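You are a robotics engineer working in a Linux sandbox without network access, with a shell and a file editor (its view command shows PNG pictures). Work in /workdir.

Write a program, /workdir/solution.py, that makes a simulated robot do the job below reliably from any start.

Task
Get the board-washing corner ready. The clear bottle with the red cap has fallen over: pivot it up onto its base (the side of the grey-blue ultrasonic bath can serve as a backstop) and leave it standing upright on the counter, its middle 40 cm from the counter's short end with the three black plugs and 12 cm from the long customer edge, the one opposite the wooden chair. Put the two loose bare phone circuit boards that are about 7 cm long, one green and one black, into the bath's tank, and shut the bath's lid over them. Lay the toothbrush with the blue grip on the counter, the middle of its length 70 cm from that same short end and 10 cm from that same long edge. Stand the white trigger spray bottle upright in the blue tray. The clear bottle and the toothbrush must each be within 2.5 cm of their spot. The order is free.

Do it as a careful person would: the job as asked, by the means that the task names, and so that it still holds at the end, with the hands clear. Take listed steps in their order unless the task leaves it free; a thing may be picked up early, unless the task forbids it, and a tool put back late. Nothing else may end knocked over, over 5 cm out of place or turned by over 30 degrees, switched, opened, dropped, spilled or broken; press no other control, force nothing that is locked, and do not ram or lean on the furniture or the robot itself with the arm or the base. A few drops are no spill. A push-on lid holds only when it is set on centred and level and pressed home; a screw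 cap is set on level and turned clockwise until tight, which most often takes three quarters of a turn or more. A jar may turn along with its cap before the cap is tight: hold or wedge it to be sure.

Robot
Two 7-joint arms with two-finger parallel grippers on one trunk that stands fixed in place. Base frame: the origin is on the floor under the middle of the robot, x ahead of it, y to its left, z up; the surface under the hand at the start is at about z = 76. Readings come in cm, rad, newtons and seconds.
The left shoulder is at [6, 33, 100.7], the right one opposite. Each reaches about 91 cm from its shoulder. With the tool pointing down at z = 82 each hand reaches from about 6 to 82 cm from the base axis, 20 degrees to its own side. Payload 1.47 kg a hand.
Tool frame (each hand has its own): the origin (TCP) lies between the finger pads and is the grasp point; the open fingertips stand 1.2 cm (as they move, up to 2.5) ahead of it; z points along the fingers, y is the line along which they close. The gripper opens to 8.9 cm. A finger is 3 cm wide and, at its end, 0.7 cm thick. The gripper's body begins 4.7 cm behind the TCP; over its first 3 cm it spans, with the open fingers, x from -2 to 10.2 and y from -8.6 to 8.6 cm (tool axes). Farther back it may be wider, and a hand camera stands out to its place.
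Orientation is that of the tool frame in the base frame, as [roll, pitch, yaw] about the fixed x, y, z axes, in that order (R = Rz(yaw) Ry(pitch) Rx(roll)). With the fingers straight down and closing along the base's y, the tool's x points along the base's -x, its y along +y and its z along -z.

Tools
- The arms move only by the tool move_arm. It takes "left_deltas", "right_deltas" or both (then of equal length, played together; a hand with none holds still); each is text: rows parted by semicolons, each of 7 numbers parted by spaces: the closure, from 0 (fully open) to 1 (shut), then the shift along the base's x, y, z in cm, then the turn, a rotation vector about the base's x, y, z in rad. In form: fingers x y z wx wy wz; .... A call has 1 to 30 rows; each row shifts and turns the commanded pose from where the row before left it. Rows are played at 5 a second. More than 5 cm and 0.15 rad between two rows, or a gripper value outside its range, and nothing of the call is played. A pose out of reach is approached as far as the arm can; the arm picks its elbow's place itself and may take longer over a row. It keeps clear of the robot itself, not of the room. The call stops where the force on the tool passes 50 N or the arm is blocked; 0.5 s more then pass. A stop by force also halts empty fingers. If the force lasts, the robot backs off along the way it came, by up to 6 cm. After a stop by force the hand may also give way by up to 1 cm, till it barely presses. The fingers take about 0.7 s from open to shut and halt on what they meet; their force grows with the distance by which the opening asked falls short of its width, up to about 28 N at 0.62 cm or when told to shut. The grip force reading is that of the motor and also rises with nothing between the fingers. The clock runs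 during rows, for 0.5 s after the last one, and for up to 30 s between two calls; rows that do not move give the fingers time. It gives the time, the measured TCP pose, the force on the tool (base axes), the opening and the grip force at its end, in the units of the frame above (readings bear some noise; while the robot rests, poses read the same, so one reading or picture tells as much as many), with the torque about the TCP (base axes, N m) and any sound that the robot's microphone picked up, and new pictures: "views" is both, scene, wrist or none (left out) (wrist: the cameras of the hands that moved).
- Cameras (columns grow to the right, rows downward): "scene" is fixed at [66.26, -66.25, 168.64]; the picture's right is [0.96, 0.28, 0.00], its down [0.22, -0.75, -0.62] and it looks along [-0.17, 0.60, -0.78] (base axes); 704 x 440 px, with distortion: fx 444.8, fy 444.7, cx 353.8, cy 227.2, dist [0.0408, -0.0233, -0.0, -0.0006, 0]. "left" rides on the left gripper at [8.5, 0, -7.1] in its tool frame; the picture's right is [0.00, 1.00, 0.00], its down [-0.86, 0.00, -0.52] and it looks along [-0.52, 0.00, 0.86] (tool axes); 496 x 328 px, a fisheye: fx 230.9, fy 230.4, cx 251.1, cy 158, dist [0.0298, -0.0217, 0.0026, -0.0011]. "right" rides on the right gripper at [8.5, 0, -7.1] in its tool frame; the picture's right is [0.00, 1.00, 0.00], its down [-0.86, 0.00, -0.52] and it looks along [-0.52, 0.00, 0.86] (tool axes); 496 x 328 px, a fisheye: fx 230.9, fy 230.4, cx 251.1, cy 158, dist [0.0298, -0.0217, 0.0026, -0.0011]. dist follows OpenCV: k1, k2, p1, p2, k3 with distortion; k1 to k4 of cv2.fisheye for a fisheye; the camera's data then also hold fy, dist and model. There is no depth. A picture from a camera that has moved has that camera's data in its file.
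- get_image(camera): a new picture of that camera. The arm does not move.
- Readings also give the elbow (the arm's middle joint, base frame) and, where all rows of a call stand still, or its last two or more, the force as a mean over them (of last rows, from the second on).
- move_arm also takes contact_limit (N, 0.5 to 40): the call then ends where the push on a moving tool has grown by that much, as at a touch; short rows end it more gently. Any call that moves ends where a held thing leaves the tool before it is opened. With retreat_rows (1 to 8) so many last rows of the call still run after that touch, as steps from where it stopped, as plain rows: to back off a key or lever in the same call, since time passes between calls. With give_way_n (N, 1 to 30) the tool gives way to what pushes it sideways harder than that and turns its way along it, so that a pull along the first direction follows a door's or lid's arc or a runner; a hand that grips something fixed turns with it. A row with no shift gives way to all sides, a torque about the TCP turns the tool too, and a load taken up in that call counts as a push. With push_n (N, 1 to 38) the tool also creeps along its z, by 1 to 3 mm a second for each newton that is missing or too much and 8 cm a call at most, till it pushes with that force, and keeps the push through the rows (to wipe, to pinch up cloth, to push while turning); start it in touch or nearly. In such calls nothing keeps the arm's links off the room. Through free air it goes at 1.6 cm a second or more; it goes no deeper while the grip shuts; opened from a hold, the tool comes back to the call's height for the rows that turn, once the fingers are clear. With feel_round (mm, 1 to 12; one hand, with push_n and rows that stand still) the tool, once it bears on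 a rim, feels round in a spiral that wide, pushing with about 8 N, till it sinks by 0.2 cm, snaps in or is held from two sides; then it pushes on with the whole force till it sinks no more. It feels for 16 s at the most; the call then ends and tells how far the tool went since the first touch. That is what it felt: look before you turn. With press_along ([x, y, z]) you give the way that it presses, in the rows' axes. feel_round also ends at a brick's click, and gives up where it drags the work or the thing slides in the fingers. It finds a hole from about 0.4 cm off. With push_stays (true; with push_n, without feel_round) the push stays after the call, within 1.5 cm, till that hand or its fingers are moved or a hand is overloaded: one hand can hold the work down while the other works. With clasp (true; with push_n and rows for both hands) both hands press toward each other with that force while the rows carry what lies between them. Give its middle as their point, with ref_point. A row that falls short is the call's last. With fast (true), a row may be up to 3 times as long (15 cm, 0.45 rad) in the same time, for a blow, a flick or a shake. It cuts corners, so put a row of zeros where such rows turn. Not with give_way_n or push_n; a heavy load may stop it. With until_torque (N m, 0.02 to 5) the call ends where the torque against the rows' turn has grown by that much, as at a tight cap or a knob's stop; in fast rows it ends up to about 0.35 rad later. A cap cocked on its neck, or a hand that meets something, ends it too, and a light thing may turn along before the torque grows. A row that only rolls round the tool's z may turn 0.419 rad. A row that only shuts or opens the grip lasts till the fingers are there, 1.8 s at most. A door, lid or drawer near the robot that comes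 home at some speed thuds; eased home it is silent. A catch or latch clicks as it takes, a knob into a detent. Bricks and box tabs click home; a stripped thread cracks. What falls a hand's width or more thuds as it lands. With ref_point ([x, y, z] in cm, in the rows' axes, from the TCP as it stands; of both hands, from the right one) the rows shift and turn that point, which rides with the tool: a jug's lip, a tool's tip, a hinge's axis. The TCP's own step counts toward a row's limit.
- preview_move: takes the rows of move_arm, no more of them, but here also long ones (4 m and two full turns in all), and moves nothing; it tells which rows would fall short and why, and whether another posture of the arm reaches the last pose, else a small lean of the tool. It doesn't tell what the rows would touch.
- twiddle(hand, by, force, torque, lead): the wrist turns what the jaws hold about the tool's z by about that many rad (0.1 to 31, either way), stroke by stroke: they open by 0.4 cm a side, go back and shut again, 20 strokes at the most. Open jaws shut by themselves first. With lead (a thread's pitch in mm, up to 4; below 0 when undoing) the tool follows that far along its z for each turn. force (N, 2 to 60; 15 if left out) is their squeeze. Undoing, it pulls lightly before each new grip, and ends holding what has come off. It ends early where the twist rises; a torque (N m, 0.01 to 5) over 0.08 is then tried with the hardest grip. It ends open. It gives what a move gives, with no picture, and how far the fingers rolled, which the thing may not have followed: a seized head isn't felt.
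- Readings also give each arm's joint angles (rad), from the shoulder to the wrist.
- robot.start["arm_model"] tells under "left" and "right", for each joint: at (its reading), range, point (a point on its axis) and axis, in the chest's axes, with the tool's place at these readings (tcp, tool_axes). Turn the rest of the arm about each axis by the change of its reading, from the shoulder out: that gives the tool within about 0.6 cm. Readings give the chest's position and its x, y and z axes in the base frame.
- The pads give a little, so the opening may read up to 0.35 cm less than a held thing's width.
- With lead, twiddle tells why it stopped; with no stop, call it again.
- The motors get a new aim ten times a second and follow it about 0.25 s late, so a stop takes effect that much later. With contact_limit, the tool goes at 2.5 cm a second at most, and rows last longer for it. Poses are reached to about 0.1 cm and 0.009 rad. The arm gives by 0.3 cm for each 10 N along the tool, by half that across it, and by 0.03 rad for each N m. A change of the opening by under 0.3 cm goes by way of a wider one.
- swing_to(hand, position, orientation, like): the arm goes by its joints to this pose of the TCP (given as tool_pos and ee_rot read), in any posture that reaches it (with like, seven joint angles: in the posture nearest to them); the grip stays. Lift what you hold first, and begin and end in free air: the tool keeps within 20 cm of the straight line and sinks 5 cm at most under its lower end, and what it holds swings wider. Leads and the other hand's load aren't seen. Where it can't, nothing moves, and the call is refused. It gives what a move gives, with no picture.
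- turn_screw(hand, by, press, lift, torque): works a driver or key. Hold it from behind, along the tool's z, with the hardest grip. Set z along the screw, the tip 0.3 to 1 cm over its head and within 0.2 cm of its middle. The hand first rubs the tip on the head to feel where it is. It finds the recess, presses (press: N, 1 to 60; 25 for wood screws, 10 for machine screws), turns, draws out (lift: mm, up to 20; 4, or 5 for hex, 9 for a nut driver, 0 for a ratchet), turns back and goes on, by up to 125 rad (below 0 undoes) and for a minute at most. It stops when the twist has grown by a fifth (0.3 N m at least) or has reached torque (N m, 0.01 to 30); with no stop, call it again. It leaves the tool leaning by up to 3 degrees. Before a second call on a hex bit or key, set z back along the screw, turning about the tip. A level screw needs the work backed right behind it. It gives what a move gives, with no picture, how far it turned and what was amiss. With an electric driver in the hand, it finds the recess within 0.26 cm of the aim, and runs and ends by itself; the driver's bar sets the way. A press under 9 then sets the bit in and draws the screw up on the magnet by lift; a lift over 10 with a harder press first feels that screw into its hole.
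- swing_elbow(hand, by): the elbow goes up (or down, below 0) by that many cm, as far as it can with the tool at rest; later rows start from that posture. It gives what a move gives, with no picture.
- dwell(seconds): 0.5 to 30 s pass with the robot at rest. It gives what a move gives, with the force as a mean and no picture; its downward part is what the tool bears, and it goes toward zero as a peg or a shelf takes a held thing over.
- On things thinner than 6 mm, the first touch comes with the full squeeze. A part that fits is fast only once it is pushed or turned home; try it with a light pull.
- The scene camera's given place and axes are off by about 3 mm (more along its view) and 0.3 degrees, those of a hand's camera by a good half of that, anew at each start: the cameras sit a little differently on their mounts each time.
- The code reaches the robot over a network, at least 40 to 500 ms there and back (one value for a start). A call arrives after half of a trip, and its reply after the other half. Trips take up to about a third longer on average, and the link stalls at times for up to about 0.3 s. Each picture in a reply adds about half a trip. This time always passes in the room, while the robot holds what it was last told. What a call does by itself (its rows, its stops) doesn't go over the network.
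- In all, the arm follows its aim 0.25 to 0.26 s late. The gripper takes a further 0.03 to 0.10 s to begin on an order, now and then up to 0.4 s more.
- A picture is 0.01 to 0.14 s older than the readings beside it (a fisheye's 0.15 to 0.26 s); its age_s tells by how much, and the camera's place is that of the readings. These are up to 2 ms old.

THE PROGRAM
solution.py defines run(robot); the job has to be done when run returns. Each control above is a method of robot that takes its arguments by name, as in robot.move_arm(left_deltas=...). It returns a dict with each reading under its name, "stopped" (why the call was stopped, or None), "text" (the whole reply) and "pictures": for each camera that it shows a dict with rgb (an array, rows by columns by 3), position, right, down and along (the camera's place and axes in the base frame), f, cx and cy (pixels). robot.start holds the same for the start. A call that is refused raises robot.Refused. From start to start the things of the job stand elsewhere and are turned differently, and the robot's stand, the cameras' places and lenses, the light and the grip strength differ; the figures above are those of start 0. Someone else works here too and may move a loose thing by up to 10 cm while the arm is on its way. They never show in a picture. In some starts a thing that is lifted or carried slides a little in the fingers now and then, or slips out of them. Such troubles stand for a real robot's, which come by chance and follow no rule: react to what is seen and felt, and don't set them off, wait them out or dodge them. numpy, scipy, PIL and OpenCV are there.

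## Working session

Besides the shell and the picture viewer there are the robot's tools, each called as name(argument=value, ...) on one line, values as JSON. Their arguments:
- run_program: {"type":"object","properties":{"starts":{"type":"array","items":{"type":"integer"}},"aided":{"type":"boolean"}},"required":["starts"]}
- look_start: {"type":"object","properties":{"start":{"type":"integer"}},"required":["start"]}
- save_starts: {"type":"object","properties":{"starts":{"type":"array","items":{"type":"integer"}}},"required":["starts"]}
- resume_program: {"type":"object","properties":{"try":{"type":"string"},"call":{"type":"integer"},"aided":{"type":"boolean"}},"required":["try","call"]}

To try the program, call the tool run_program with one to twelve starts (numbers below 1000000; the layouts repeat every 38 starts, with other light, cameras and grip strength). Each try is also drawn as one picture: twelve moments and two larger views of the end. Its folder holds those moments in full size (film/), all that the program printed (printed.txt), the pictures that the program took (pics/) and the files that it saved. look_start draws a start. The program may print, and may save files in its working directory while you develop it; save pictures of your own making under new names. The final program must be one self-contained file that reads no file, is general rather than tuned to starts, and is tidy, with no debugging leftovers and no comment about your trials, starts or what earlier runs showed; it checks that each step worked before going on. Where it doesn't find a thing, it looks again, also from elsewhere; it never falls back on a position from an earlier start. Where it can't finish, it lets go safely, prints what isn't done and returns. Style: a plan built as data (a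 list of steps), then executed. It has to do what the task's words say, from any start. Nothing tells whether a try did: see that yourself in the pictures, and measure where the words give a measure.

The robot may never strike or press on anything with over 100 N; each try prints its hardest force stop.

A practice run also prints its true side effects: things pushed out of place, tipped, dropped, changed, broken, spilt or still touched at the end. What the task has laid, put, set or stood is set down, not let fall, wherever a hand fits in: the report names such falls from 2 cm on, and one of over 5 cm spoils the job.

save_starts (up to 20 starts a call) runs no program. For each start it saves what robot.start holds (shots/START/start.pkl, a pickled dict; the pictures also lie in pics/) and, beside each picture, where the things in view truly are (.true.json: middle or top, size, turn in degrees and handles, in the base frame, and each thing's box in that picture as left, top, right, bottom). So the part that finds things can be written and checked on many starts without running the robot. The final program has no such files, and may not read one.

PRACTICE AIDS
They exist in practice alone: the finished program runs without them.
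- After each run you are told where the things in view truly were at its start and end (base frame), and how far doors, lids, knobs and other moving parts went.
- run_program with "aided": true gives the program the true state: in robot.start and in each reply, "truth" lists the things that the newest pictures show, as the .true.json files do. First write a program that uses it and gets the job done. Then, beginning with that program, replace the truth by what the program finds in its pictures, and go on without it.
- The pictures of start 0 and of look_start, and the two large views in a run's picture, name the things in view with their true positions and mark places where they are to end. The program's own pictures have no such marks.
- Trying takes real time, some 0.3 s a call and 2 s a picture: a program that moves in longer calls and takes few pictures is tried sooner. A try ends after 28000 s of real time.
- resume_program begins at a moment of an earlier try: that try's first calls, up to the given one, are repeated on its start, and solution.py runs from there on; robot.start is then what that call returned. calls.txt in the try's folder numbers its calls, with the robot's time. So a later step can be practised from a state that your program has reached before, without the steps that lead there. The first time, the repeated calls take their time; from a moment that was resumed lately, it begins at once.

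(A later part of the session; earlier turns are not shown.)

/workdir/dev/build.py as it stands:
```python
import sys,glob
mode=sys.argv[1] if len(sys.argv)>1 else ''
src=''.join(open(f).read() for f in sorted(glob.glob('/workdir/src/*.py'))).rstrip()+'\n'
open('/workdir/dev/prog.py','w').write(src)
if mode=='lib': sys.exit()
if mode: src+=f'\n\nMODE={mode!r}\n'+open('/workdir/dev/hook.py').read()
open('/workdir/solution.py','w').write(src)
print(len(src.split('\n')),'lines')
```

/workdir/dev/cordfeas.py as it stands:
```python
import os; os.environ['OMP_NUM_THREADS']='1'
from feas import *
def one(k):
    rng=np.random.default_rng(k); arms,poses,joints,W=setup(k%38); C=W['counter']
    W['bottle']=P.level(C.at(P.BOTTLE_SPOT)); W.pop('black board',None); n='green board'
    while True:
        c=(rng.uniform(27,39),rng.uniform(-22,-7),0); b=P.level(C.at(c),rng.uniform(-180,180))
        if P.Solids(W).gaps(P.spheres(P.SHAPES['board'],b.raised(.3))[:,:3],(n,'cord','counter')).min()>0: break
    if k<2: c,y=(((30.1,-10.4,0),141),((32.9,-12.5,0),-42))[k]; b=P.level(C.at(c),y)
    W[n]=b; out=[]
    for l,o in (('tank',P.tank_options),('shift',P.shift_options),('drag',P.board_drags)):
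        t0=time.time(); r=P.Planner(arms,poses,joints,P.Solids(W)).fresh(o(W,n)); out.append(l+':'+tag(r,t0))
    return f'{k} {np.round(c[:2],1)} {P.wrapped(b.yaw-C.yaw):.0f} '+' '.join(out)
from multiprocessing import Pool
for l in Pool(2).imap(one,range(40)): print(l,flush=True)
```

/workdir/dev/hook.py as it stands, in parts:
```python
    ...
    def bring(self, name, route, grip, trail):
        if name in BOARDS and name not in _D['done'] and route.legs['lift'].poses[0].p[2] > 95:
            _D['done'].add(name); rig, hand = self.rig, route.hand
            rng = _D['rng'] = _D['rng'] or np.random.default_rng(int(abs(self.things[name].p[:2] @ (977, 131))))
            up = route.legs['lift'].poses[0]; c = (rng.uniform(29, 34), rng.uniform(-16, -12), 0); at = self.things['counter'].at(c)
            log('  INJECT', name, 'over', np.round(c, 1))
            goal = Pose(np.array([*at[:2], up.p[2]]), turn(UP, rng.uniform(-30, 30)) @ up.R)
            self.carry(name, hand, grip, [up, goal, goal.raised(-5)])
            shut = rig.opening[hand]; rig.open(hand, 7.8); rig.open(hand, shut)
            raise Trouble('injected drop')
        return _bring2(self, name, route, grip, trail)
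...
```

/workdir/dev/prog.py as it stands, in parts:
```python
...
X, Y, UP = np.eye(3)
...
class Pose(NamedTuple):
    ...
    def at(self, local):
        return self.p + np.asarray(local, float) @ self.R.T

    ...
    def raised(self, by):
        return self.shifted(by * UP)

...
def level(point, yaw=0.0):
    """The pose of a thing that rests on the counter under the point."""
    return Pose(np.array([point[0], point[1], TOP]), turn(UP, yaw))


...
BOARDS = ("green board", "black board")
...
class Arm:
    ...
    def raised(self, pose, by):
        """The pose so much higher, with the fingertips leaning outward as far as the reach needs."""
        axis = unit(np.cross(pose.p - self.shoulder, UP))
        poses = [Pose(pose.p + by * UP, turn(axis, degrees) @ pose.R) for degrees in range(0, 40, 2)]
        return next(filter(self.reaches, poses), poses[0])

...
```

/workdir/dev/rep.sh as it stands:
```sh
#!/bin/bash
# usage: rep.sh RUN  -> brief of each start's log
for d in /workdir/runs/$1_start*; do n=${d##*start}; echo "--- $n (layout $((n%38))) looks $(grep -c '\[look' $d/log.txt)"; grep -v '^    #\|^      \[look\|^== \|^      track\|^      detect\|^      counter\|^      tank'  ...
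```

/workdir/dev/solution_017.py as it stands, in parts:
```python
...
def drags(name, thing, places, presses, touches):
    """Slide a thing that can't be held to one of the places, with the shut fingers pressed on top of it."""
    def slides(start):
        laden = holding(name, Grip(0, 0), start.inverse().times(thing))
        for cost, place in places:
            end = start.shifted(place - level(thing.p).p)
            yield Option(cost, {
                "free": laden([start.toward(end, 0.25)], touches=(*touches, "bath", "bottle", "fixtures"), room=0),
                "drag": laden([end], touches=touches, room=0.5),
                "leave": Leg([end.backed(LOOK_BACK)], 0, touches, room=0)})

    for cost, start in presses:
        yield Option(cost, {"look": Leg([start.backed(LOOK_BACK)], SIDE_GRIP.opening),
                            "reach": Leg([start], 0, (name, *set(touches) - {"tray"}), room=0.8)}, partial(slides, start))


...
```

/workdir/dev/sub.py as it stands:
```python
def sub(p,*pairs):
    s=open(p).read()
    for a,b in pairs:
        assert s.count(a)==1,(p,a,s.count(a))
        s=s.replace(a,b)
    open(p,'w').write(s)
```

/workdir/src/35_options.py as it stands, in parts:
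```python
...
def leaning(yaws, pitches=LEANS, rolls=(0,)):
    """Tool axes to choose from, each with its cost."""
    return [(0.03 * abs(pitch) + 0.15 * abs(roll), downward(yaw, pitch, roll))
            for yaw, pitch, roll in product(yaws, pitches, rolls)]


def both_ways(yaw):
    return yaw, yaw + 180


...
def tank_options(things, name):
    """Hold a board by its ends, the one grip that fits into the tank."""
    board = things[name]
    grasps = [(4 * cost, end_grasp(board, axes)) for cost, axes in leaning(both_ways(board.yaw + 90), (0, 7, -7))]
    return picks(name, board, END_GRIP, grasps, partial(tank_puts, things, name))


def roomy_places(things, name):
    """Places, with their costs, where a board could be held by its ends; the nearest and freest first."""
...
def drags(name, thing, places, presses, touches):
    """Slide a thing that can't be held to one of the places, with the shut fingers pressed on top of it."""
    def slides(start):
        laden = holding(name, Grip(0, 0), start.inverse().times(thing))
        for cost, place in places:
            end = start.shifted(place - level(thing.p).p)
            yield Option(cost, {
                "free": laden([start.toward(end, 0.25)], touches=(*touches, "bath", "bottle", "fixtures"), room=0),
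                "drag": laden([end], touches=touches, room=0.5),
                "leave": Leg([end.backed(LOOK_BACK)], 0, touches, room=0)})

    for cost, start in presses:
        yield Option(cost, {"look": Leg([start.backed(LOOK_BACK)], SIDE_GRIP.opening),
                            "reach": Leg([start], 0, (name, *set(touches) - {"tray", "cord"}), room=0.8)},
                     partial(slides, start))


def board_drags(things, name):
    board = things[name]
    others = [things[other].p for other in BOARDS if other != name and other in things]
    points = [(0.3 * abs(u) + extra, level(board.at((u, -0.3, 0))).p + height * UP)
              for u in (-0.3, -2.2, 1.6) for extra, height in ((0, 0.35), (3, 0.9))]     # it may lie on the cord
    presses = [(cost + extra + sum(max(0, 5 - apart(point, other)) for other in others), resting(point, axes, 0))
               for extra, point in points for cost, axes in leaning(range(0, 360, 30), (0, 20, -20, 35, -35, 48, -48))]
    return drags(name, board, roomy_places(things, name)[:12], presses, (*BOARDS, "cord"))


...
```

```bash
cd /workdir && python3 - <<'E'
import sys; sys.path.insert(0,'dev')
from sub import sub
sub('src/35_options.py',
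('''    points = [(0.3 * abs(u) + extra, level(board.at((u, -0.3, 0))).p + height * UP)
              for u in (-0.3, -2.2, 1.6) for extra, height in ((0, 0.35), (3, 0.9))]     # it may lie on the cord
''','''    spots = ((-0.3, -0.3), (-2.2, -0.3), (1.6, -0.3), (-2.8, 1.5), (-2.8, -1.5), (2.8, -1.5), (1.1, 1.5))
    points = [(0.3 * abs(u) + abs(v), level(board.at((u, v, 0))).p + 0.35 * UP) for u, v in spots]
'''),
('''def board_drags(things, name):
''','''def board_drags(things, name):
    """The board may slide off the cord, but the fingers must not cross it: they would pull the bath along."""
'''),
('''drags(name, board, roomy_places(things, name)[:12], presses, (*BOARDS, "cord"))''','''drags(name, board.raised(0.8), roomy_places(things, name)[:12], presses, BOARDS)'''),
('''(name, *set(touches) - {"tray", "cord"}), room=0.8)},
                     partial(slides, start))''','''(name, *set(touches) - {"tray"}), room=0.8)}, partial(slides, start))'''),
('''leaning(both_ways(board.yaw + 90), (0, 7, -7))''','''leaning(both_ways(board.yaw + 90), (0, -7))'''))
E
python3 dev/build.py lib && cd dev && python3 cordfeas.py | grep  'shift:--.*drag:--\|^[01] '; OMP_NUM_THREADS=1 python3 feas.py; cat brushfeas.py | head -30
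```

```text
0 [ 30.1 -10.4] 141 tank:--(0) shift:--(0) drag:L35 c0.5(1)
1 [ 32.9 -12.5] -42 tank:--(0) shift:--(0) drag:L48 c0.1(1)
4 [ 38.3 -14.3] 171 tank:--(0) shift:--(0) drag:--(3)
5 [36.7 -9.9] 6 tank:--(0) shift:--(0) drag:--(1)
10 [ 38.5 -18.9] 118 tank:--(0) shift:--(0) drag:--(2)
14 [ 37.  -16.6] 73 tank:--(0) shift:--(0) drag:--(6)
17 [ 37.1 -19.6] 21 tank:--(0) shift:--(0) drag:--(5)
21 [ 36.4 -12.9] 76 tank:--(0) shift:--(0) drag:--(3)
23 [ 35.3 -12.4] -134 tank:--(0) shift:--(0) drag:--(1)
25 [ 38.9 -10.2] -136 tank:--(0) shift:--(0) drag:--(1)
27 [ 35.4 -17.3] -136 tank:--(0) shift:--(0) drag:--(5)
28 [ 36.4 -17.1] 115 tank:--(0) shift:--(0) drag:--(5)
37 [ 35.4 -12.1] -155 tank:--(0) shift:--(0) drag:--(1)
38 [ 32.8 -18.3] 79 tank:--(0) shift:--(2) drag:--(2)
3 [25. 57.] g:L00 c0.3(0) b:--(0) pv:R23 c0.3(0) as:L00 c0.6(0) b:L00 c0.3(0)! sp:L00 c0.5(0) lid:L29 c0.1(0) br:R00 c0.1(0) spr:R00 c0.7(0) n4
8 [30. 52.] g:L00 c0.3(0)! b:L00 c0.4(0) pv:R23 c0.7(0) sp:L00 c0.7(0) lid:L29 c0.2(0) br:R00 c0.4(0) spr:R00 c0.8(0) n4
11 [30. 62.] g:--(0) b:L00 c0.3(0)! pv:L13 c0.2(2)! as:L00 c0.3(0) g:--(0) sh:L14 c0.1(0) g:L00 c0.6(0) sp:L00 c0.5(0) lid:L29 c0.2(0) br:R00 c0.4(0) spr:R00 c0.9(0) n4
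14 [35. 52.] g:--(0) b:L00 c0.7(0) pv:L13 c0.2(0) as:L00 c0.8(0) g:--(0) sh:L42 c0.3(0)! g:L00 c0.4(0) sp:L00 c0.9(0) lid:L21 c0.4(0) br:R00 c0.5(0)
29 [40. 52.] g:--(0) b:--(0) pv:L23 c0.2(0) as:L00 c1.0(0) g:L00 c0.1(1)! b:--(0) sh:L29 c0.5(0) b:L00 c0.5(0) sp:L00 c1.0(0) lid:L29 c0.2(0) br:R15 c0.4(0)
32 [68.52970773  4.90737726] g:R00 c0.8(0) b:R00 c0.7(0) pv:R23 c0.1(0) sp:R00 c0.8(0) lid:R29 c0.9(0) br:R15 c0.0(1) spr:R00 c0.7(0) n4!LONG[-15.  -0.]
35 [40. 47.] g:--(0) b:L00 c0.3(0) pv:L13 c0.2(0) as:L00 c1.0(0) g:--(0) sh:L29 c0.8(0) g:L00 c0.5(0) sp:L00 c1.0(0) lid:L29 c0.3(0) br:R08 c0.4(1) spr:R00 c1.0(0) n1!DIRECT
import sys; sys.path.insert(0,'/workdir/dev')
from feas import *
rng=np.random.default_rng(0); bad=0
for s in (0,3,5,11,18,22,32,35):
    arms,poses,joints,W=setup(s); C=W['counter']; W['bottle']=P.level(C.at(P.BOTTLE_SPOT)); W['lid']=P.lid_pose(W['bath'],0)
    for b in P.BOARDS: W.pop(b,None)
    out=[]
    for x in np.arange(12,30,1.3):
        W['brush']=P.level(C.at((x,-68.5+rng.normal()*.5,0)),C.yaw+82+rng.normal()*4)
        pl=P.Planner(arms,poses,joints,P.Solids(W)); r=pl.fresh(P.brush_options(W))
        if r: g=r.legs['reach']; out.append('%.0f/%.1f'%(W['brush'].local(g.poses[-1].p)[0],g.poses[-1].times(g.held).p[2]-76))
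        else: out.append('DRAG' if pl.fresh(P.brush_drags(W)) else 'NONE')
    print(s,*out,flush=True)
```

```bash
cd /workdir && python3 - <<'E'
import sys; sys.path.insert(0,'dev')
from sub import sub
sub('dev/hook.py',("name in BOARDS and name not in _D['done'] and route","name in BOARDS and not _D['done'] and route"),("rng.uniform(29, 34), rng.uniform(-16, -12)","rng.uniform(29, 32.5), rng.uniform(-16, -12)"))
E
python3 dev/build.py cord-front
```

```text
1995 lines
```

run_program(starts=[254,255,256,257,258,259], aided=true)

```text
start 254: the program ran to its end; ended at 588 s after 253 calls; force stops 0; side effects: wet board was dropped, not set down; wet board was dropped, not set down; picture: runs/036_start254/film.png
truly, at the start (base frame, cm): bath fluid bottle middle [47.8, 19.9, 79.2], turned 90.0 degrees; customer side top [42.5, -28.0, 76.0], turned 90.0 degrees; corroded green phone board middle [37.2, 35.1, 76.1], turned -71.0 degrees; ultrasonic tank top [63.5, 20.0, 81.3], turned 90.0 degrees; corroded black phone board middle [42.4, 24.4, 76.1], turned -79.0 degrees; bath lid middle [57.2, 20.0, 91.7], turned to 100.0 degrees (shut 0.0, open 100.0); board brush middle [67.5, -15.0, 76.8], turned 82.0 degrees; alcohol spray middle [35.1, -41.5, 89.5], turned -90.0 degrees; blue parts tray top [51.1, -12.4, 76.3], turned 99.0 degrees; alcohol spray trigger middle [35.1, -37.9, 98.5], turned to -0.0 degrees (shut 0.0, open 20.0); lid middle [38.6, 19.9, 79.1], turned 90.0 degrees; blue parts tray middle [51.1, -12.4, 76.8], turned 99.0 degrees; ultrasonic bath middle [63.5, 17.2, 80.9], turned 90.0 degrees; ultrasonic bath plug middle [62.0, 45.9, 87.5], turned 0.0 degrees; bath start key middle [66.1, 9.3, 83.1], slid to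 -0.0 (shut 0.0, open 0.2); black phone battery middle [61.0, -12.5, 76.3], turned 86.0 degrees
truly, at the end (base frame, cm): bath fluid bottle middle [42.1, 11.9, 85.9], turned 30.0 degrees; customer side top [42.5, -28.0, 76.0], turned 90.0 degrees; bath lid middle [64.0, 20.0, 86.3], turned to -0.0 degrees (shut 0.0, open 100.0); board brush middle [67.5, -15.0, 76.8], turned 82.0 degrees; alcohol spray middle [35.1, -41.5, 89.5], turned -90.0 degrees; blue parts tray top [51.1, -12.4, 76.3], turned 99.0 degrees; alcohol spray trigger middle [35.1, -37.9, 98.5], turned to -0.0 degrees (shut 0.0, open 20.0)
truly, parts that move: bath lid turns from 0 (shut) to 100 (open) degrees: 100 at the start, -0 to 100 on the way, -0 at the end; alcohol spray trigger turns from 0 (shut) to 20 (open) degrees: -0 at the start, -0 to -0 on the way, -0 at the end; bath start key slides from 0 (shut) to 2 (open) mm: -0 at the start, -0 to -0 on the way, -0 at the end; warmer key slides from 0 (shut) to 2 (open) mm: -0 at the start, -0 to -0 on the way, -0 at the end
All steps are done.

start 255: the program ran to its end; ended at 474 s after 206 calls; force stops 0; side effects: none; picture: runs/036_start255/film.png
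truly, at the start (base frame, cm): bath fluid bottle middle [57.4, 17.4, 79.3], turned 85.0 degrees; customer side top [52.5, -28.0, 76.0], turned 90.0 degrees; corroded green phone board middle [49.7, 30.4, 76.1], turned 162.0 degrees; ultrasonic tank top [73.5, 20.0, 81.3], turned 90.0 degrees; corroded black phone board middle [62.9, 23.2, 76.1], turned -70.0 degrees; bath lid middle [67.2, 20.0, 91.7], turned to 100.0 degrees (shut 0.0, open 100.0); board brush middle [77.5, -15.0, 76.8], turned 82.0 degrees; alcohol spray middle [54.6, -60.6, 89.5], turned -114.0 degrees; blue parts tray top [62.0, -12.0, 76.3], turned 90.0 degrees; lid middle [48.2, 18.1, 79.3], turned 85.0 degrees
truly, at the end (base frame, cm): bath fluid bottle middle [52.4, 11.9, 85.9], turned -33.0 degrees; customer side top [52.5, -28.0, 76.0], turned 90.0 degrees; bath lid middle [74.0, 20.0, 86.3], turned to -0.0 degrees (shut 0.0, open 100.0); board brush middle [77.5, -15.0, 76.8], turned 82.0 degrees; alcohol spray middle [54.6, -60.6, 89.5], turned -114.0 degrees; blue parts tray top [62.0, -12.0, 76.3], turned 90.0 degrees; alcohol spray trigger middle [56.1, -57.2, 98.5], turned to -0.0 degrees (shut 0.0, open 20.0)
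truly, parts that move: bath lid turns from 0 (shut) to 100 (open) degrees: 100 at the start, -0 to 100 on the way, -0 at the end; alcohol spray trigger turns from 0 (shut) to 20 (open) degrees: -0 at the start, -0 to -0 on the way, -0 at the end; bath start key slides from 0 (shut) to 2 (open) mm: -0 at the start, -0 to -0 on the way, -0 at the end; warmer key slides from 0 (shut) to 2 (open) mm: -0 at the start, -0 to -0 on the way, -0 at the end
All steps are done.

start 256: the program ran to its end; ended at 386 s after 161 calls; force stops 0; side effects: none; picture: runs/036_start256/film.png
truly, at the start (base frame, cm): bath fluid bottle middle [52.8, 19.9, 79.2], turned 90.0 degrees; customer side top [47.5, -28.0, 76.0], turned 90.0 degrees; corroded green phone board middle [55.1, 42.4, 76.1], turned -117.0 degrees; ultrasonic tank top [68.5, 20.0, 81.3], turned 90.0 degrees; corroded black phone board middle [59.7, 34.5, 76.1], turned 3.0 degrees; bath lid middle [62.2, 20.0, 91.7], turned to 100.0 degrees (shut 0.0, open 100.0); board brush middle [72.5, -15.0, 76.8], turned 82.0 degrees; alcohol spray middle [55.6, -46.7, 89.5], turned 28.0 degrees; blue parts tray top [54.9, -21.8, 76.3], turned 91.0 degrees; lid middle [43.6, 19.9, 79.1], turned 90.0 degrees; ultrasonic bath plug middle [67.0, 45.9, 87.5], turned 0.0 degrees; ultrasonic bath middle [68.5, 17.2, 80.9], turned 90.0 degrees; alcohol spray trigger middle [52.3, -48.4, 98.5], turned to -0.0 degrees (shut 0.0, open 20.0); blue parts tray middle [54.9, -21.8, 76.8], turned 91.0 degrees
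truly, at the end (base frame, cm): bath fluid bottle middle [45.3, 12.1, 85.9], turned -156.0 degrees; customer side top [47.5, -28.0, 76.0], turned 90.0 degrees; bath lid middle [69.0, 20.0, 86.3], turned to -0.0 degrees (shut 0.0, open 100.0); board brush middle [72.5, -15.0, 76.8], turned 82.0 degrees; alcohol spray middle [55.6, -46.7, 89.5], turned 28.0 degrees; blue parts tray top [54.9, -21.8, 76.3], turned 91.0 degrees; alcohol spray trigger middle [52.3, -48.4, 98.5], turned to -0.0 degrees (shut 0.0, open 20.0)
truly, parts that move: bath lid turns from 0 (shut) to 100 (open) degrees: 100 at the start, -0 to 100 on the way, -0 at the end; alcohol spray trigger turns from 0 (shut) to 20 (open) degrees: -0 at the start, -0 to -0 on the way, -0 at the end; bath start key slides from 0 (shut) to 2 (open) mm: -0 at the start, -0 to -0 on the way, -0 at the end; warmer key slides from 0 (shut) to 2 (open) mm: -0 at the start, -0 to -0 on the way, -0 at the end
All steps are done.

start 257: the program ran to its end; ended at 448 s after 182 calls; force stops 0; side effects: none; picture: runs/036_start257/film.png
truly, at the start (base frame, cm): bath fluid bottle middle [57.8, 19.9, 79.2], turned 90.0 degrees; customer side top [52.5, -28.0, 76.0], turned 90.0 degrees; corroded green phone board middle [55.0, 27.4, 76.1], turned -99.0 degrees; ultrasonic tank top [73.5, 20.0, 81.3], turned 90.0 degrees; corroded black phone board middle [64.3, 42.5, 76.1], turned 141.0 degrees; bath lid middle [67.2, 20.0, 91.7], turned to 100.0 degrees (shut 0.0, open 100.0); board brush middle [77.5, -15.0, 76.8], turned 82.0 degrees; alcohol spray middle [64.2, -57.6, 89.5], turned 55.0 degrees; blue parts tray top [62.0, -12.0, 76.3], turned 90.0 degrees; lid middle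 [48.6, 19.9, 79.1], turned 90.0 degrees
truly, at the end (base frame, cm): bath fluid bottle middle [52.4, 11.8, 85.9], turned 4.0 degrees; customer side top [52.5, -28.0, 76.0], turned 90.0 degrees; bath lid middle [74.0, 20.0, 86.3], turned to -0.0 degrees (shut 0.0, open 100.0); board brush middle [77.5, -15.0, 76.8], turned 82.0 degrees; alcohol spray middle [64.2, -57.6, 89.5], turned 55.0 degrees; blue parts tray top [62.0, -12.0, 76.3], turned 90.0 degrees; alcohol spray trigger middle [62.1, -60.6, 98.5], turned to -0.0 degrees (shut 0.0, open 20.0)
truly, parts that move: bath lid turns from 0 (shut) to 100 (open) degrees: 100 at the start, -0 to 100 on the way, -0 at the end; alcohol spray trigger turns from 0 (shut) to 20 (open) degrees: -0 at the start, -0 to -0 on the way, -0 at the end; bath start key slides from 0 (shut) to 2 (open) mm: -0 at the start, -0 to -0 on the way, -0 at the end; warmer key slides from 0 (shut) to 2 (open) mm: -0 at the start, -0 to -0 on the way, -0 at the end
All steps are done.

start 258: the program ran to its end; ended at 383 s after 152 calls; force stops 0; side effects: none; picture: runs/036_start258/film.png
truly, at the start (base frame, cm): bath fluid bottle middle [56.1, 14.9, 79.2], turned 99.0 degrees; customer side top [52.5, -28.0, 76.0], turned 90.0 degrees; corroded green phone board middle [59.7, 22.1, 76.1], turned 24.0 degrees; ultrasonic tank top [73.5, 20.0, 81.3], turned 90.0 degrees; corroded black phone board middle [53.7, 29.4, 76.1], turned 161.0 degrees; bath lid middle [67.2, 20.0, 91.7], turned to 100.0 degrees (shut 0.0, open 100.0); board brush middle [77.5, -15.0, 76.8], turned 82.0 degrees; alcohol spray middle [55.7, -49.5, 89.5], turned 133.0 degrees; blue parts tray top [62.0, -12.0,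 76.3], turned 90.0 degrees; lid middle [47.1, 13.6, 79.1], turned 99.0 degrees; blue parts tray middle [62.0, -12.0, 76.8], turned 90.0 degrees; alcohol spray trigger middle [58.2, -52.1, 98.5], turned to -0.0 degrees (shut 0.0, open 20.0)
truly, at the end (base frame, cm): bath fluid bottle middle [52.1, 12.0, 85.9], turned 129.0 degrees; customer side top [52.5, -28.0, 76.0], turned 90.0 degrees; corroded green phone board middle [74.0, 20.3, 81.5], turned 92.0 degrees; ultrasonic tank top [73.5, 20.0, 81.3], turned 90.0 degrees; corroded black phone board middle [73.2, 37.2, 76.6], turned 142.0 degrees; bath lid middle [67.2, 20.0, 91.7], turned to 100.0 degrees (shut 0.0, open 100.0); board brush middle [77.5, -15.0, 76.8], turned 82.0 degrees; alcohol spray middle [55.7, -49.5, 89.5], turned 133.0 degrees; blue parts tray top [62.0, -12.0, 76.3], turned 90.0 degrees; alcohol spray trigger middle [58.2, -52.1, 98.5], turned to -0.0 degrees (shut 0.0, open 20.0)
truly, parts that move: bath lid turns from 0 (shut) to 100 (open) degrees: 100 at the start, 100 to 100 on the way, 100 at the end; alcohol spray trigger turns from 0 (shut) to 20 (open) degrees: -0 at the start, -0 to -0 on the way, -0 at the end; bath start key slides from 0 (shut) to 2 (open) mm: -0 at the start, -0 to -0 on the way, -0 at the end; warmer key slides from 0 (shut) to 2 (open) mm: -0 at the start, -0 to -0 on the way, -0 at the end
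Not done: put the black board into the tank; shut the lid

start 259: the program ran to its end; ended at 442 s after 184 calls; force stops 0; side effects: none; picture: runs/036_start259/film.png
truly, at the start (base frame, cm): bath fluid bottle middle [57.7, 19.9, 79.5], turned 90.0 degrees; customer side top [52.5, -28.0, 76.0], turned 90.0 degrees; corroded green phone board middle [61.7, 33.6, 76.1], turned -128.0 degrees; ultrasonic tank top [73.5, 20.0, 81.3], turned 90.0 degrees; corroded black phone board middle [58.5, 20.5, 76.1], turned 83.0 degrees; bath lid middle [67.2, 20.0, 91.7], turned to 100.0 degrees (shut 0.0, open 100.0); board brush middle [77.5, -15.0, 76.8], turned 82.0 degrees; alcohol spray middle [43.5, -44.8, 89.5], turned -114.0 degrees; blue parts tray top [62.0, -12.0, 76.3], turned 90.0 degrees; alcohol spray trigger middle [45.0, -41.4, 98.5], turned to -0.0 degrees (shut 0.0, open 20.0); lid middle [48.5, 19.9, 79.5], turned 90.0 degrees
truly, at the end (base frame, cm): bath fluid bottle middle [52.3, 12.0, 85.9], turned 5.0 degrees; customer side top [52.5, -28.0, 76.0], turned 90.0 degrees; bath lid middle [74.0, 20.0, 86.3], turned to -0.0 degrees (shut 0.0, open 100.0); board brush middle [77.5, -15.0, 76.8], turned 82.0 degrees; alcohol spray middle [43.5, -44.8, 89.5], turned -114.0 degrees; blue parts tray top [62.0, -12.0, 76.3], turned 90.0 degrees; alcohol spray trigger middle [45.0, -41.4, 98.5], turned to -0.0 degrees (shut 0.0, open 20.0)
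truly, parts that move: bath lid turns from 0 (shut) to 100 (open) degrees: 100 at the start, -0 to 100 on the way, -0 at the end; alcohol spray trigger turns from 0 (shut) to 20 (open) degrees: -0 at the start, -0 to -0 on the way, -0 at the end; bath start key slides from 0 (shut) to 2 (open) mm: -0 at the start, -0 to -0 on the way, -0 at the end; warmer key slides from 0 (shut) to 2 (open) mm: -0 at the start, -0 to -0 on the way, -0 at the end
All steps are done.
```

```bash
cd /workdir; bash dev/rep.sh 036; grep -n 'bottle' runs/036_start256/log.txt | cut -c1-160 | tail -22
```

```text
--- 254 (layout 26) looks 40
  INJECT green board over [ 31.5 -13.5   0. ]
put the green board into the tank if it lies free: injected drop
put the green board into the tank if it lies free: no free way to handle the green board was found
put the black board into the tank if it lies free: no free way to handle the black board was found
put the green board into the tank: the left arm : the held thing left the tool
put the black board into the tank: the left arm : the held thing left the tool
put the black board into the tank: the left arm : the held thing left the tool
shut the lid: a board is still outside the tank
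All steps are done.
      7       track black board kept [42.16 24.44 76.  ] 101 err [-0.24  0.04  0.  ] -180 BAD 0.0s
      1       track black board m0.12 sh0.74 d0.57 [42.16 24.44 76.  ] 101 err [-0.24  0.04  0.  ] -180 BAD 0.5s
      1       detect green board m0.05 sh0.69 d0.53 [56.28 38.92 76.  ] 106 err [-0.22  0.12  0.  ] 999 BAD 1.2s
--- 255 (layout 27) looks 33
put the green board into the tank if it lies free: the fingers did not get hold of the green board
  INJECT green board over [ 31.1 -14.8   0. ]
put the green board into the tank if it lies free: injected drop
put the green board into the tank if it lies free: no free way to handle the green board was found
put the black board into the tank if it lies free: no free way to handle the black board was found
All steps are done.
      1       track black board m0.13 sh0.72 d1.41 [63.16 23.04 76.  ] 116 err [ 0.26 -0.16  0.  ] 999 BAD 0.5s
      1       track black board m0.00 sh0.83 d0.83 [62.36 24.32 76.  ] 108 err [-0.54  1.12  0.  ] 178 BAD 0.5s
--- 256 (layout 28) looks 26
  INJECT green board over [ 30.3 -14.1   0. ]
put the green board into the tank if it lies free: injected drop
put the green board into the tank if it lies free: no free way to handle the green board was found
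put the black board into the tank if it lies free: no free way to handle the black board was found
All steps are done.
--- 257 (layout 29) looks 29
put the green board into the tank if it lies free: no free way to handle the green board was found
  INJECT black board over [ 30.9 -13.6   0. ]
put the black board into the tank if it lies free: injected drop
put the black board into the tank if it lies free: no free way to handle the black board was found
All steps are done.
--- 258 (layout 30) looks 28
put the green board into the tank if it lies free: no free way to handle the green board was found
  INJECT black board over [ 32.5 -15.6   0. ]
put the black board into the tank if it lies free: injected drop
put the black board into the tank if it lies free: no free way to handle the black board was found
put the black board into the tank: no free way to handle the black board was found
shut the lid: a board is still outside the tank
put the black board into the tank if it lies free: no free way to handle the black board was found
put the black board into the tank: no free way to handle the black board was found
shut the lid: a board is still outside the tank
put the black board into the tank if it lies free: no free way to handle the black board was found
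put the black board into the tank: no free way to handle the black board was found
shut the lid: a board is still outside the tank
Not done: put the black board into the tank; shut the lid
--- 259 (layout 31) looks 29
  INJECT green board over [ 29.5 -13.3   0. ]
put the green board into the tank if it lies free: injected drop
put the green board into the tank if it lies free: no free way to handle the green board was found
put the black board into the tank if it lies free: the black board is not in sight yet
All steps are done.
5:      detect bottle m0.25 sh1.00 d0.73 [62.55 20.2  79.2 ] -179 err [-0.1  0.1  0.1] 1 0.5s
19:      track bottle m0.28 sh1.00 d0.79 [63.15 19.79 79.2 ] 179 err [0.5  0.31 0.1 ] -1 0.4s
30:      track bottle kept [63.15 19.79 79.2 ] 179  0.0s
41:      track bottle kept [63.15 19.79 79.2 ] 179  0.0s
54:      track bottle kept [63.15 19.79 79.2 ] 179 err [0.5  0.31 0.1 ] -1 0.0s
78:      track bottle kept [63.15 19.79 79.2 ] 179 err [0.5  0.31 0.1 ] -1 0.0s
86:== pivot the bottle up onto its base (real 117 s)
93:      track bottle m0.31 sh1.00 d0.46 [62.55 20.   79.2 ] 180 err [-0.1  0.1  0.1] 0 0.2s
102:      track bottle m0.30 sh1.00 d0.50 [62.45 19.8  79.2 ] 179 err [-0.2  0.1  0.1] -1 0.6s
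138:      track bottle m0.18 sh0.93 d0.44 [50.19 24.5  76.  ] 0 err [0.19 0.   0.  ] 0 0.0s
143:== stand the bottle clear of the boards (real 215 s)
148:      track bottle m0.18 sh1.00 d0.45 [50.49 24.68 76.  ] 0 err [0.49 0.18 0.  ] 0 0.0s
175:      track bottle m0.20 sh1.00 d0.42 [45.72 12.24 76.  ] 0 err [0.42 0.14 0.  ] 0 0.0s
188:      track bottle kept [45.72 12.24 76.  ] 0 err [0.42 0.14 0.  ] 0 0.0s
205:      track bottle kept [45.72 12.24 76.  ] 0 err [0.42 0.14 0.  ] 0 0.0s
219:      track bottle kept [45.72 12.24 76.  ] 0 err [0.42 0.14 0.  ] 0 0.0s
234:      track bottle kept [45.72 12.24 76.  ] 0 err [0.42 0.14 0.  ] 0 0.0s
245:      track bottle kept [45.72 12.24 76.  ] 0 err [0.42 0.14 0.  ] 0 0.0s
256:      track bottle kept [45.72 12.24 76.  ] 0 err [0.42 0.14 0.  ] 0 0.0s
293:      track bottle kept [45.72 12.24 76.  ] 0 err [0.42 0.14 0.  ] 0 0.0s
323:      track bottle kept [45.72 12.24 76.  ] 0 err [0.42 0.14 0.  ] 0 0.0s
342:      track bottle kept [45.72 12.24 76.  ] 0 err [0.42 0.14 0.  ] 0 0.0s
```

```bash
cd /workdir && grep -v '^      \(track\|detect\) \(tray\|brush\|sprayer\|bottle\|bath\)' runs/036_start254/log.txt | sed 's/ q \[.*\] w/ w/' | cut -c1-170 | grep -n 'INJECT\|^put\|^==\|lim 3.5\|stopped\|heard\|board m'
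```

```text
2:== find the counter and the bath (real 0 s)
4:      detect green board m0.29 sh1.00 d0.74 [37.28 34.6  76.  ] -71 err [ 0.08 -0.5   0.  ] -0 4.0s
5:      detect black board m0.27 sh0.73 d0.91 [42.48 23.96 76.  ] -80 err [ 0.08 -0.44  0.  ] -1 5.3s
12:      track green board m0.28 sh1.00 d0.78 [36.96 35.16 76.  ] -71 err [-0.24  0.06  0.  ] -0 0.5s
13:      track black board m0.23 sh0.86 d0.89 [42.24 24.6  76.  ] -80 err [-0.16  0.2   0.  ] -1 0.5s
25:== put the green board into the tank if it lies free (real 79 s)
32:      track green board m0.29 sh1.00 d0.46 [37.04 35.08 76.  ] -71 err [-0.16 -0.02  0.  ] -0 0.5s
33:      track black board m0.22 sh0.81 d0.63 [42.24 24.6  76.  ] -80 err [-0.16  0.2   0.  ] -1 0.5s
39:  INJECT green board over [ 31.5 -13.5   0. ]
41:    #21 mo l t73 [61.29, 38.19, 95.05] F [-0.49, 0.01, -0.04] w 7.8 lim   ['heard: thud']
46:put the green board into the tank if it lies free: injected drop
47:== put the green board into the tank if it lies free (real 112 s)
52:      detect green board m0.21 sh1.00 d0.77 [60.84 37.72 76.  ] -53 err [-0.06  0.02  0.  ] -1 0.9s
54:put the green board into the tank if it lies free: no free way to handle the green board was found
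55:== put the black board into the tank if it lies free (real 119 s)
56:put the black board into the tank if it lies free: no free way to handle the black board was found
57:== pivot the bottle up onto its base (real 119 s)
64:      track black board m0.12 sh0.74 d0.57 [42.16 24.44 76.  ] 101 err [-0.24  0.04  0.  ] -180 BAD 0.5s
103:== stand the bottle clear of the boards (real 224 s)
121:    #79 mo l t183 [39.98, 7.84, 96.21] F [0.1, 0.5, -3.1] w 3.42 lim 3.5  
122:    #80 mo l t185 [40.05, 7.8, 95.54] F [0.0, 0.1, -2.5] w 3.42 lim 3.5 TOUCH 
128:== put the green board into the tank (real 267 s)
135:      track green board m0.19 sh1.00 d0.51 [60.76 37.8  76.  ] -53 err [-0.14  0.1   0.  ] -1 0.5s
147:      track green board m0.16 sh1.00 d0.55 [59.59 39.17 76.  ] -57 err [-0.11  0.17  0.  ] 2 0.5s
149:== put the green board into the tank (real 307 s)
154:      track green board m0.16 sh1.00 d0.55 [59.59 39.17 76.  ] -57 err [-0.11  0.17  0.  ] 2 0.6s
167:      detect green board m0.05 sh0.69 d0.53 [56.28 38.92 76.  ] 106 err [-0.22  0.12  0.  ] 999 BAD 1.2s
168:      track black board m0.25 sh1.00 d0.56 [42.48 24.6  76.  ] -79 err [0.08 0.2  0.  ] 0 0.7s
169:== put the green board into the tank (real 345 s)
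176:      track green board m0.25 sh1.00 d0.47 [56.52 38.52 76.  ] -73 err [ 0.02 -0.28  0.  ] 1 0.5s
183:    #120 mo l t272 [56.0, 38.42, 95.31] F [0.3, -0.9, -0.2] w 5.95 lim  stopped in row 20 (left hand): the held thing left the tool; the commanded pose is now the measure
187:put the green board into the tank: the left arm stopped in row 20 (left hand): the held thing left the tool; the commanded pose is now the measured one
188:== put the green board into the tank (real 397 s)
193:      detect green board m0.29 sh1.00 d0.77 [57.4  37.08 76.  ] -86 err [-0.2   0.08  0.  ] -0 1.7s
199:      track green board m0.23 sh1.00 d0.47 [57.64 36.68 76.  ] -86 err [ 0.04 -0.32  0.  ] -0 0.7s
206:      track green board m0.27 sh1.00 d0.46 [57.48 37.   76.  ] -85 err [-0.12  0.    0.  ] 1 0.7s
213:      track green board m0.25 sh1.00 d0.44 [57.56 37.   76.  ] -86 err [-0.04  0.    0.  ] -0 0.7s
225:    #146 mo l t336 [48.15, 35.81, 78.18] F [0.2, -0.8, -0.4] w 7.2 lim 3.5  
226:    #147 mo l t337 [48.15, 35.82, 78.17] F [0.0, 0.7, -0.9] w 7.2 lim 3.5 TOUCH 
231:      track green board m0.24 sh1.00 d0.43 [48.06 35.74 76.  ] -88 err [-0.04 -0.06  0.  ] -0 0.6s
233:== put the black board into the tank (real 482 s)
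240:      track black board m0.23 sh1.00 d0.47 [42.32 24.36 76.  ] -80 err [-0.08 -0.04  0.  ] -1 0.6s
246:    #160 mo l t366 [42.95, 24.47, 91.55] F [0.2, -0.7, 0.6] w 6.45 lim  stopped in row 16 (left hand): the held thing left the tool; the commanded pose is now the measure
250:put the black board into the tank: the left arm stopped in row 16 (left hand): the held thing left the tool; the commanded pose is now the measured one
251:== put the black board into the tank (real 514 s)
257:      detect black board m0.23 sh1.00 d0.77 [41.88 25.16 76.  ] -76 err [-0.22  0.06  0.  ] -1 2.8s
262:      track green board m0.27 sh1.00 d0.47 [47.82 35.66 76.  ] -87 err [-0.28 -0.14  0.  ] 1 0.8s
263:      track black board m0.20 sh1.00 d0.47 [42.04 25.   76.  ] -77 err [-0.06 -0.1   0.  ] -2 0.6s
270:    #176 mo l t403 [47.18, 24.14, 100.26] F [0.7, 1.4, -1.1] w 6.33 lim  stopped in row 4 (left hand): the held thing left the tool; the commanded pose is now the measure
274:put the black board into the tank: the left arm stopped in row 4 (left hand): the held thing left the tool; the commanded pose is now the measured one
275:== put the black board into the tank (real 556 s)
281:      detect black board m0.25 sh1.00 d0.80 [43.72 26.68 76.  ] -142 err [-0.28  0.08  0.  ] 0 2.7s
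287:      track black board m0.23 sh1.00 d0.46 [43.96 26.68 76.  ] -142 err [-0.04  0.08  0.  ] 0 0.7s
298:    #194 mo l t450 [64.05, 20.26, 83.45] F [1.5, 0.1, 3.6] w 7.19 lim 3.5  
299:    #195 mo l t452 [64.06, 20.21, 83.34] F [-0.1, -0.7, 0.6] w 7.19 lim 3.5 TOUCH 
305:== stand the bottle on its spot (real 624 s)
322:    #211 mo l t482 [42.02, 11.85, 96.22] F [-0.2, 0.0, -2.3] w 3.39 lim 3.5  
323:    #212 mo l t484 [41.99, 11.75, 95.72] F [-0.7, -0.1, -2.6] w 3.39 lim 3.5 TOUCH 
329:== shut the lid (real 668 s)
331:== inspect the work (real 668 s)
339:== put the green board into the tank if it lies free (real 681 s)
345:      track green board m0.27 sh1.00 d0.46 [47.98 35.82 76.  ] -88 err [-0.12  0.02  0.  ] -0 0.8s
355:    #233 mo l t540 [64.28, 19.95, 83.5] F [0.1, 0.0, 0.1] w 7.2 lim 3.5 TOUCH 
360:== shut the lid (real 737 s)
371:    #246 mo l t572 [66.29, 20.09, 88.32] F [-0.1, -0.6, -0.1] w 8.39 lim 5 TOUCH ['heard: thud']
375:== inspect the work (real 765 s)
381:== draw the arms back (real 775 s)
```

```bash
cd /workdir; ls; wc -l src/*; cat src/80_plan.py
```

```text
dev
pics
runs
shots
solution.py
src
start0
v
  115 src/10_geometry.py
  163 src/20_shapes.py
  247 src/30_planning.py
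  337 src/35_options.py
  116 src/40_rig.py
  404 src/50_vision.py
  435 src/70_job.py
   56 src/80_plan.py
 1873 total
# ------------------------------------------------------------------------------------ the plan


class Step(NamedTuple):
    what: str
    do: Callable
    done: Callable
    asked: bool = True                      # False for a step that only eases a later one


SURVEY = Step("find the counter and the bath", Job.survey, lambda job: job.knows("counter", "bath"))
PLAN = [
    *(Step(f"put the {name} into the tank if it lies free",
           partial(Job.put_free_board, name=name), partial(Job.in_tank, name=name), asked=False) for name in BOARDS),
    Step("pivot the bottle up onto its base", Job.pivot_bottle, Job.bottle_stands),
    Step("stand the bottle clear of the boards", Job.clear_bottle_from_boards, Job.bottle_clear_of_boards, asked=False),
    *(Step(f"put the {name} into the tank",
           partial(Job.free_and_put_board, name=name), partial(Job.in_tank, name=name)) for name in BOARDS),
    Step("stand the bottle on its spot", Job.place_bottle, Job.bottle_on_spot),
    Step("shut the lid", Job.shut_lid, lambda job: job.lid_shut),
    Step("lay the toothbrush on its spot", Job.lay_brush, lambda job: job.on_spot("brush", BRUSH_SPOT)),
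    Step("stand the spray bottle in the tray", Job.stand_sprayer, Job.sprayer_in_tray),
]
ROUNDS = 3
TRIES = 4


def attempt(what, action):
    """Runs an action; tells whether another try at once could help."""
    try:
        action()
    except Trouble as trouble:
        print(f"{what}: {trouble}")
        return not isinstance(trouble, NoWay)
    return True


def carry_out(step, job):
    for _ in range(TRIES):
        if step.done(job) or not attempt(step.what, partial(step.do, job)):
            break
    return step.done(job)


def run(robot):
    job = Job(robot)
    undone = [step for step in PLAN if step.asked]
    for _ in range(ROUNDS if carry_out(SURVEY, job) else 0):
        for step in PLAN:
            carry_out(step, job)
        attempt("inspect the work", job.inspect)
        undone = [step for step in PLAN if step.asked and not step.done(job)]
        if not undone:
            break
    attempt("draw the arms back", job.withdraw)
    print("Not done: " + "; ".join(step.what for step in undone) if undone else "All steps are done.")
```

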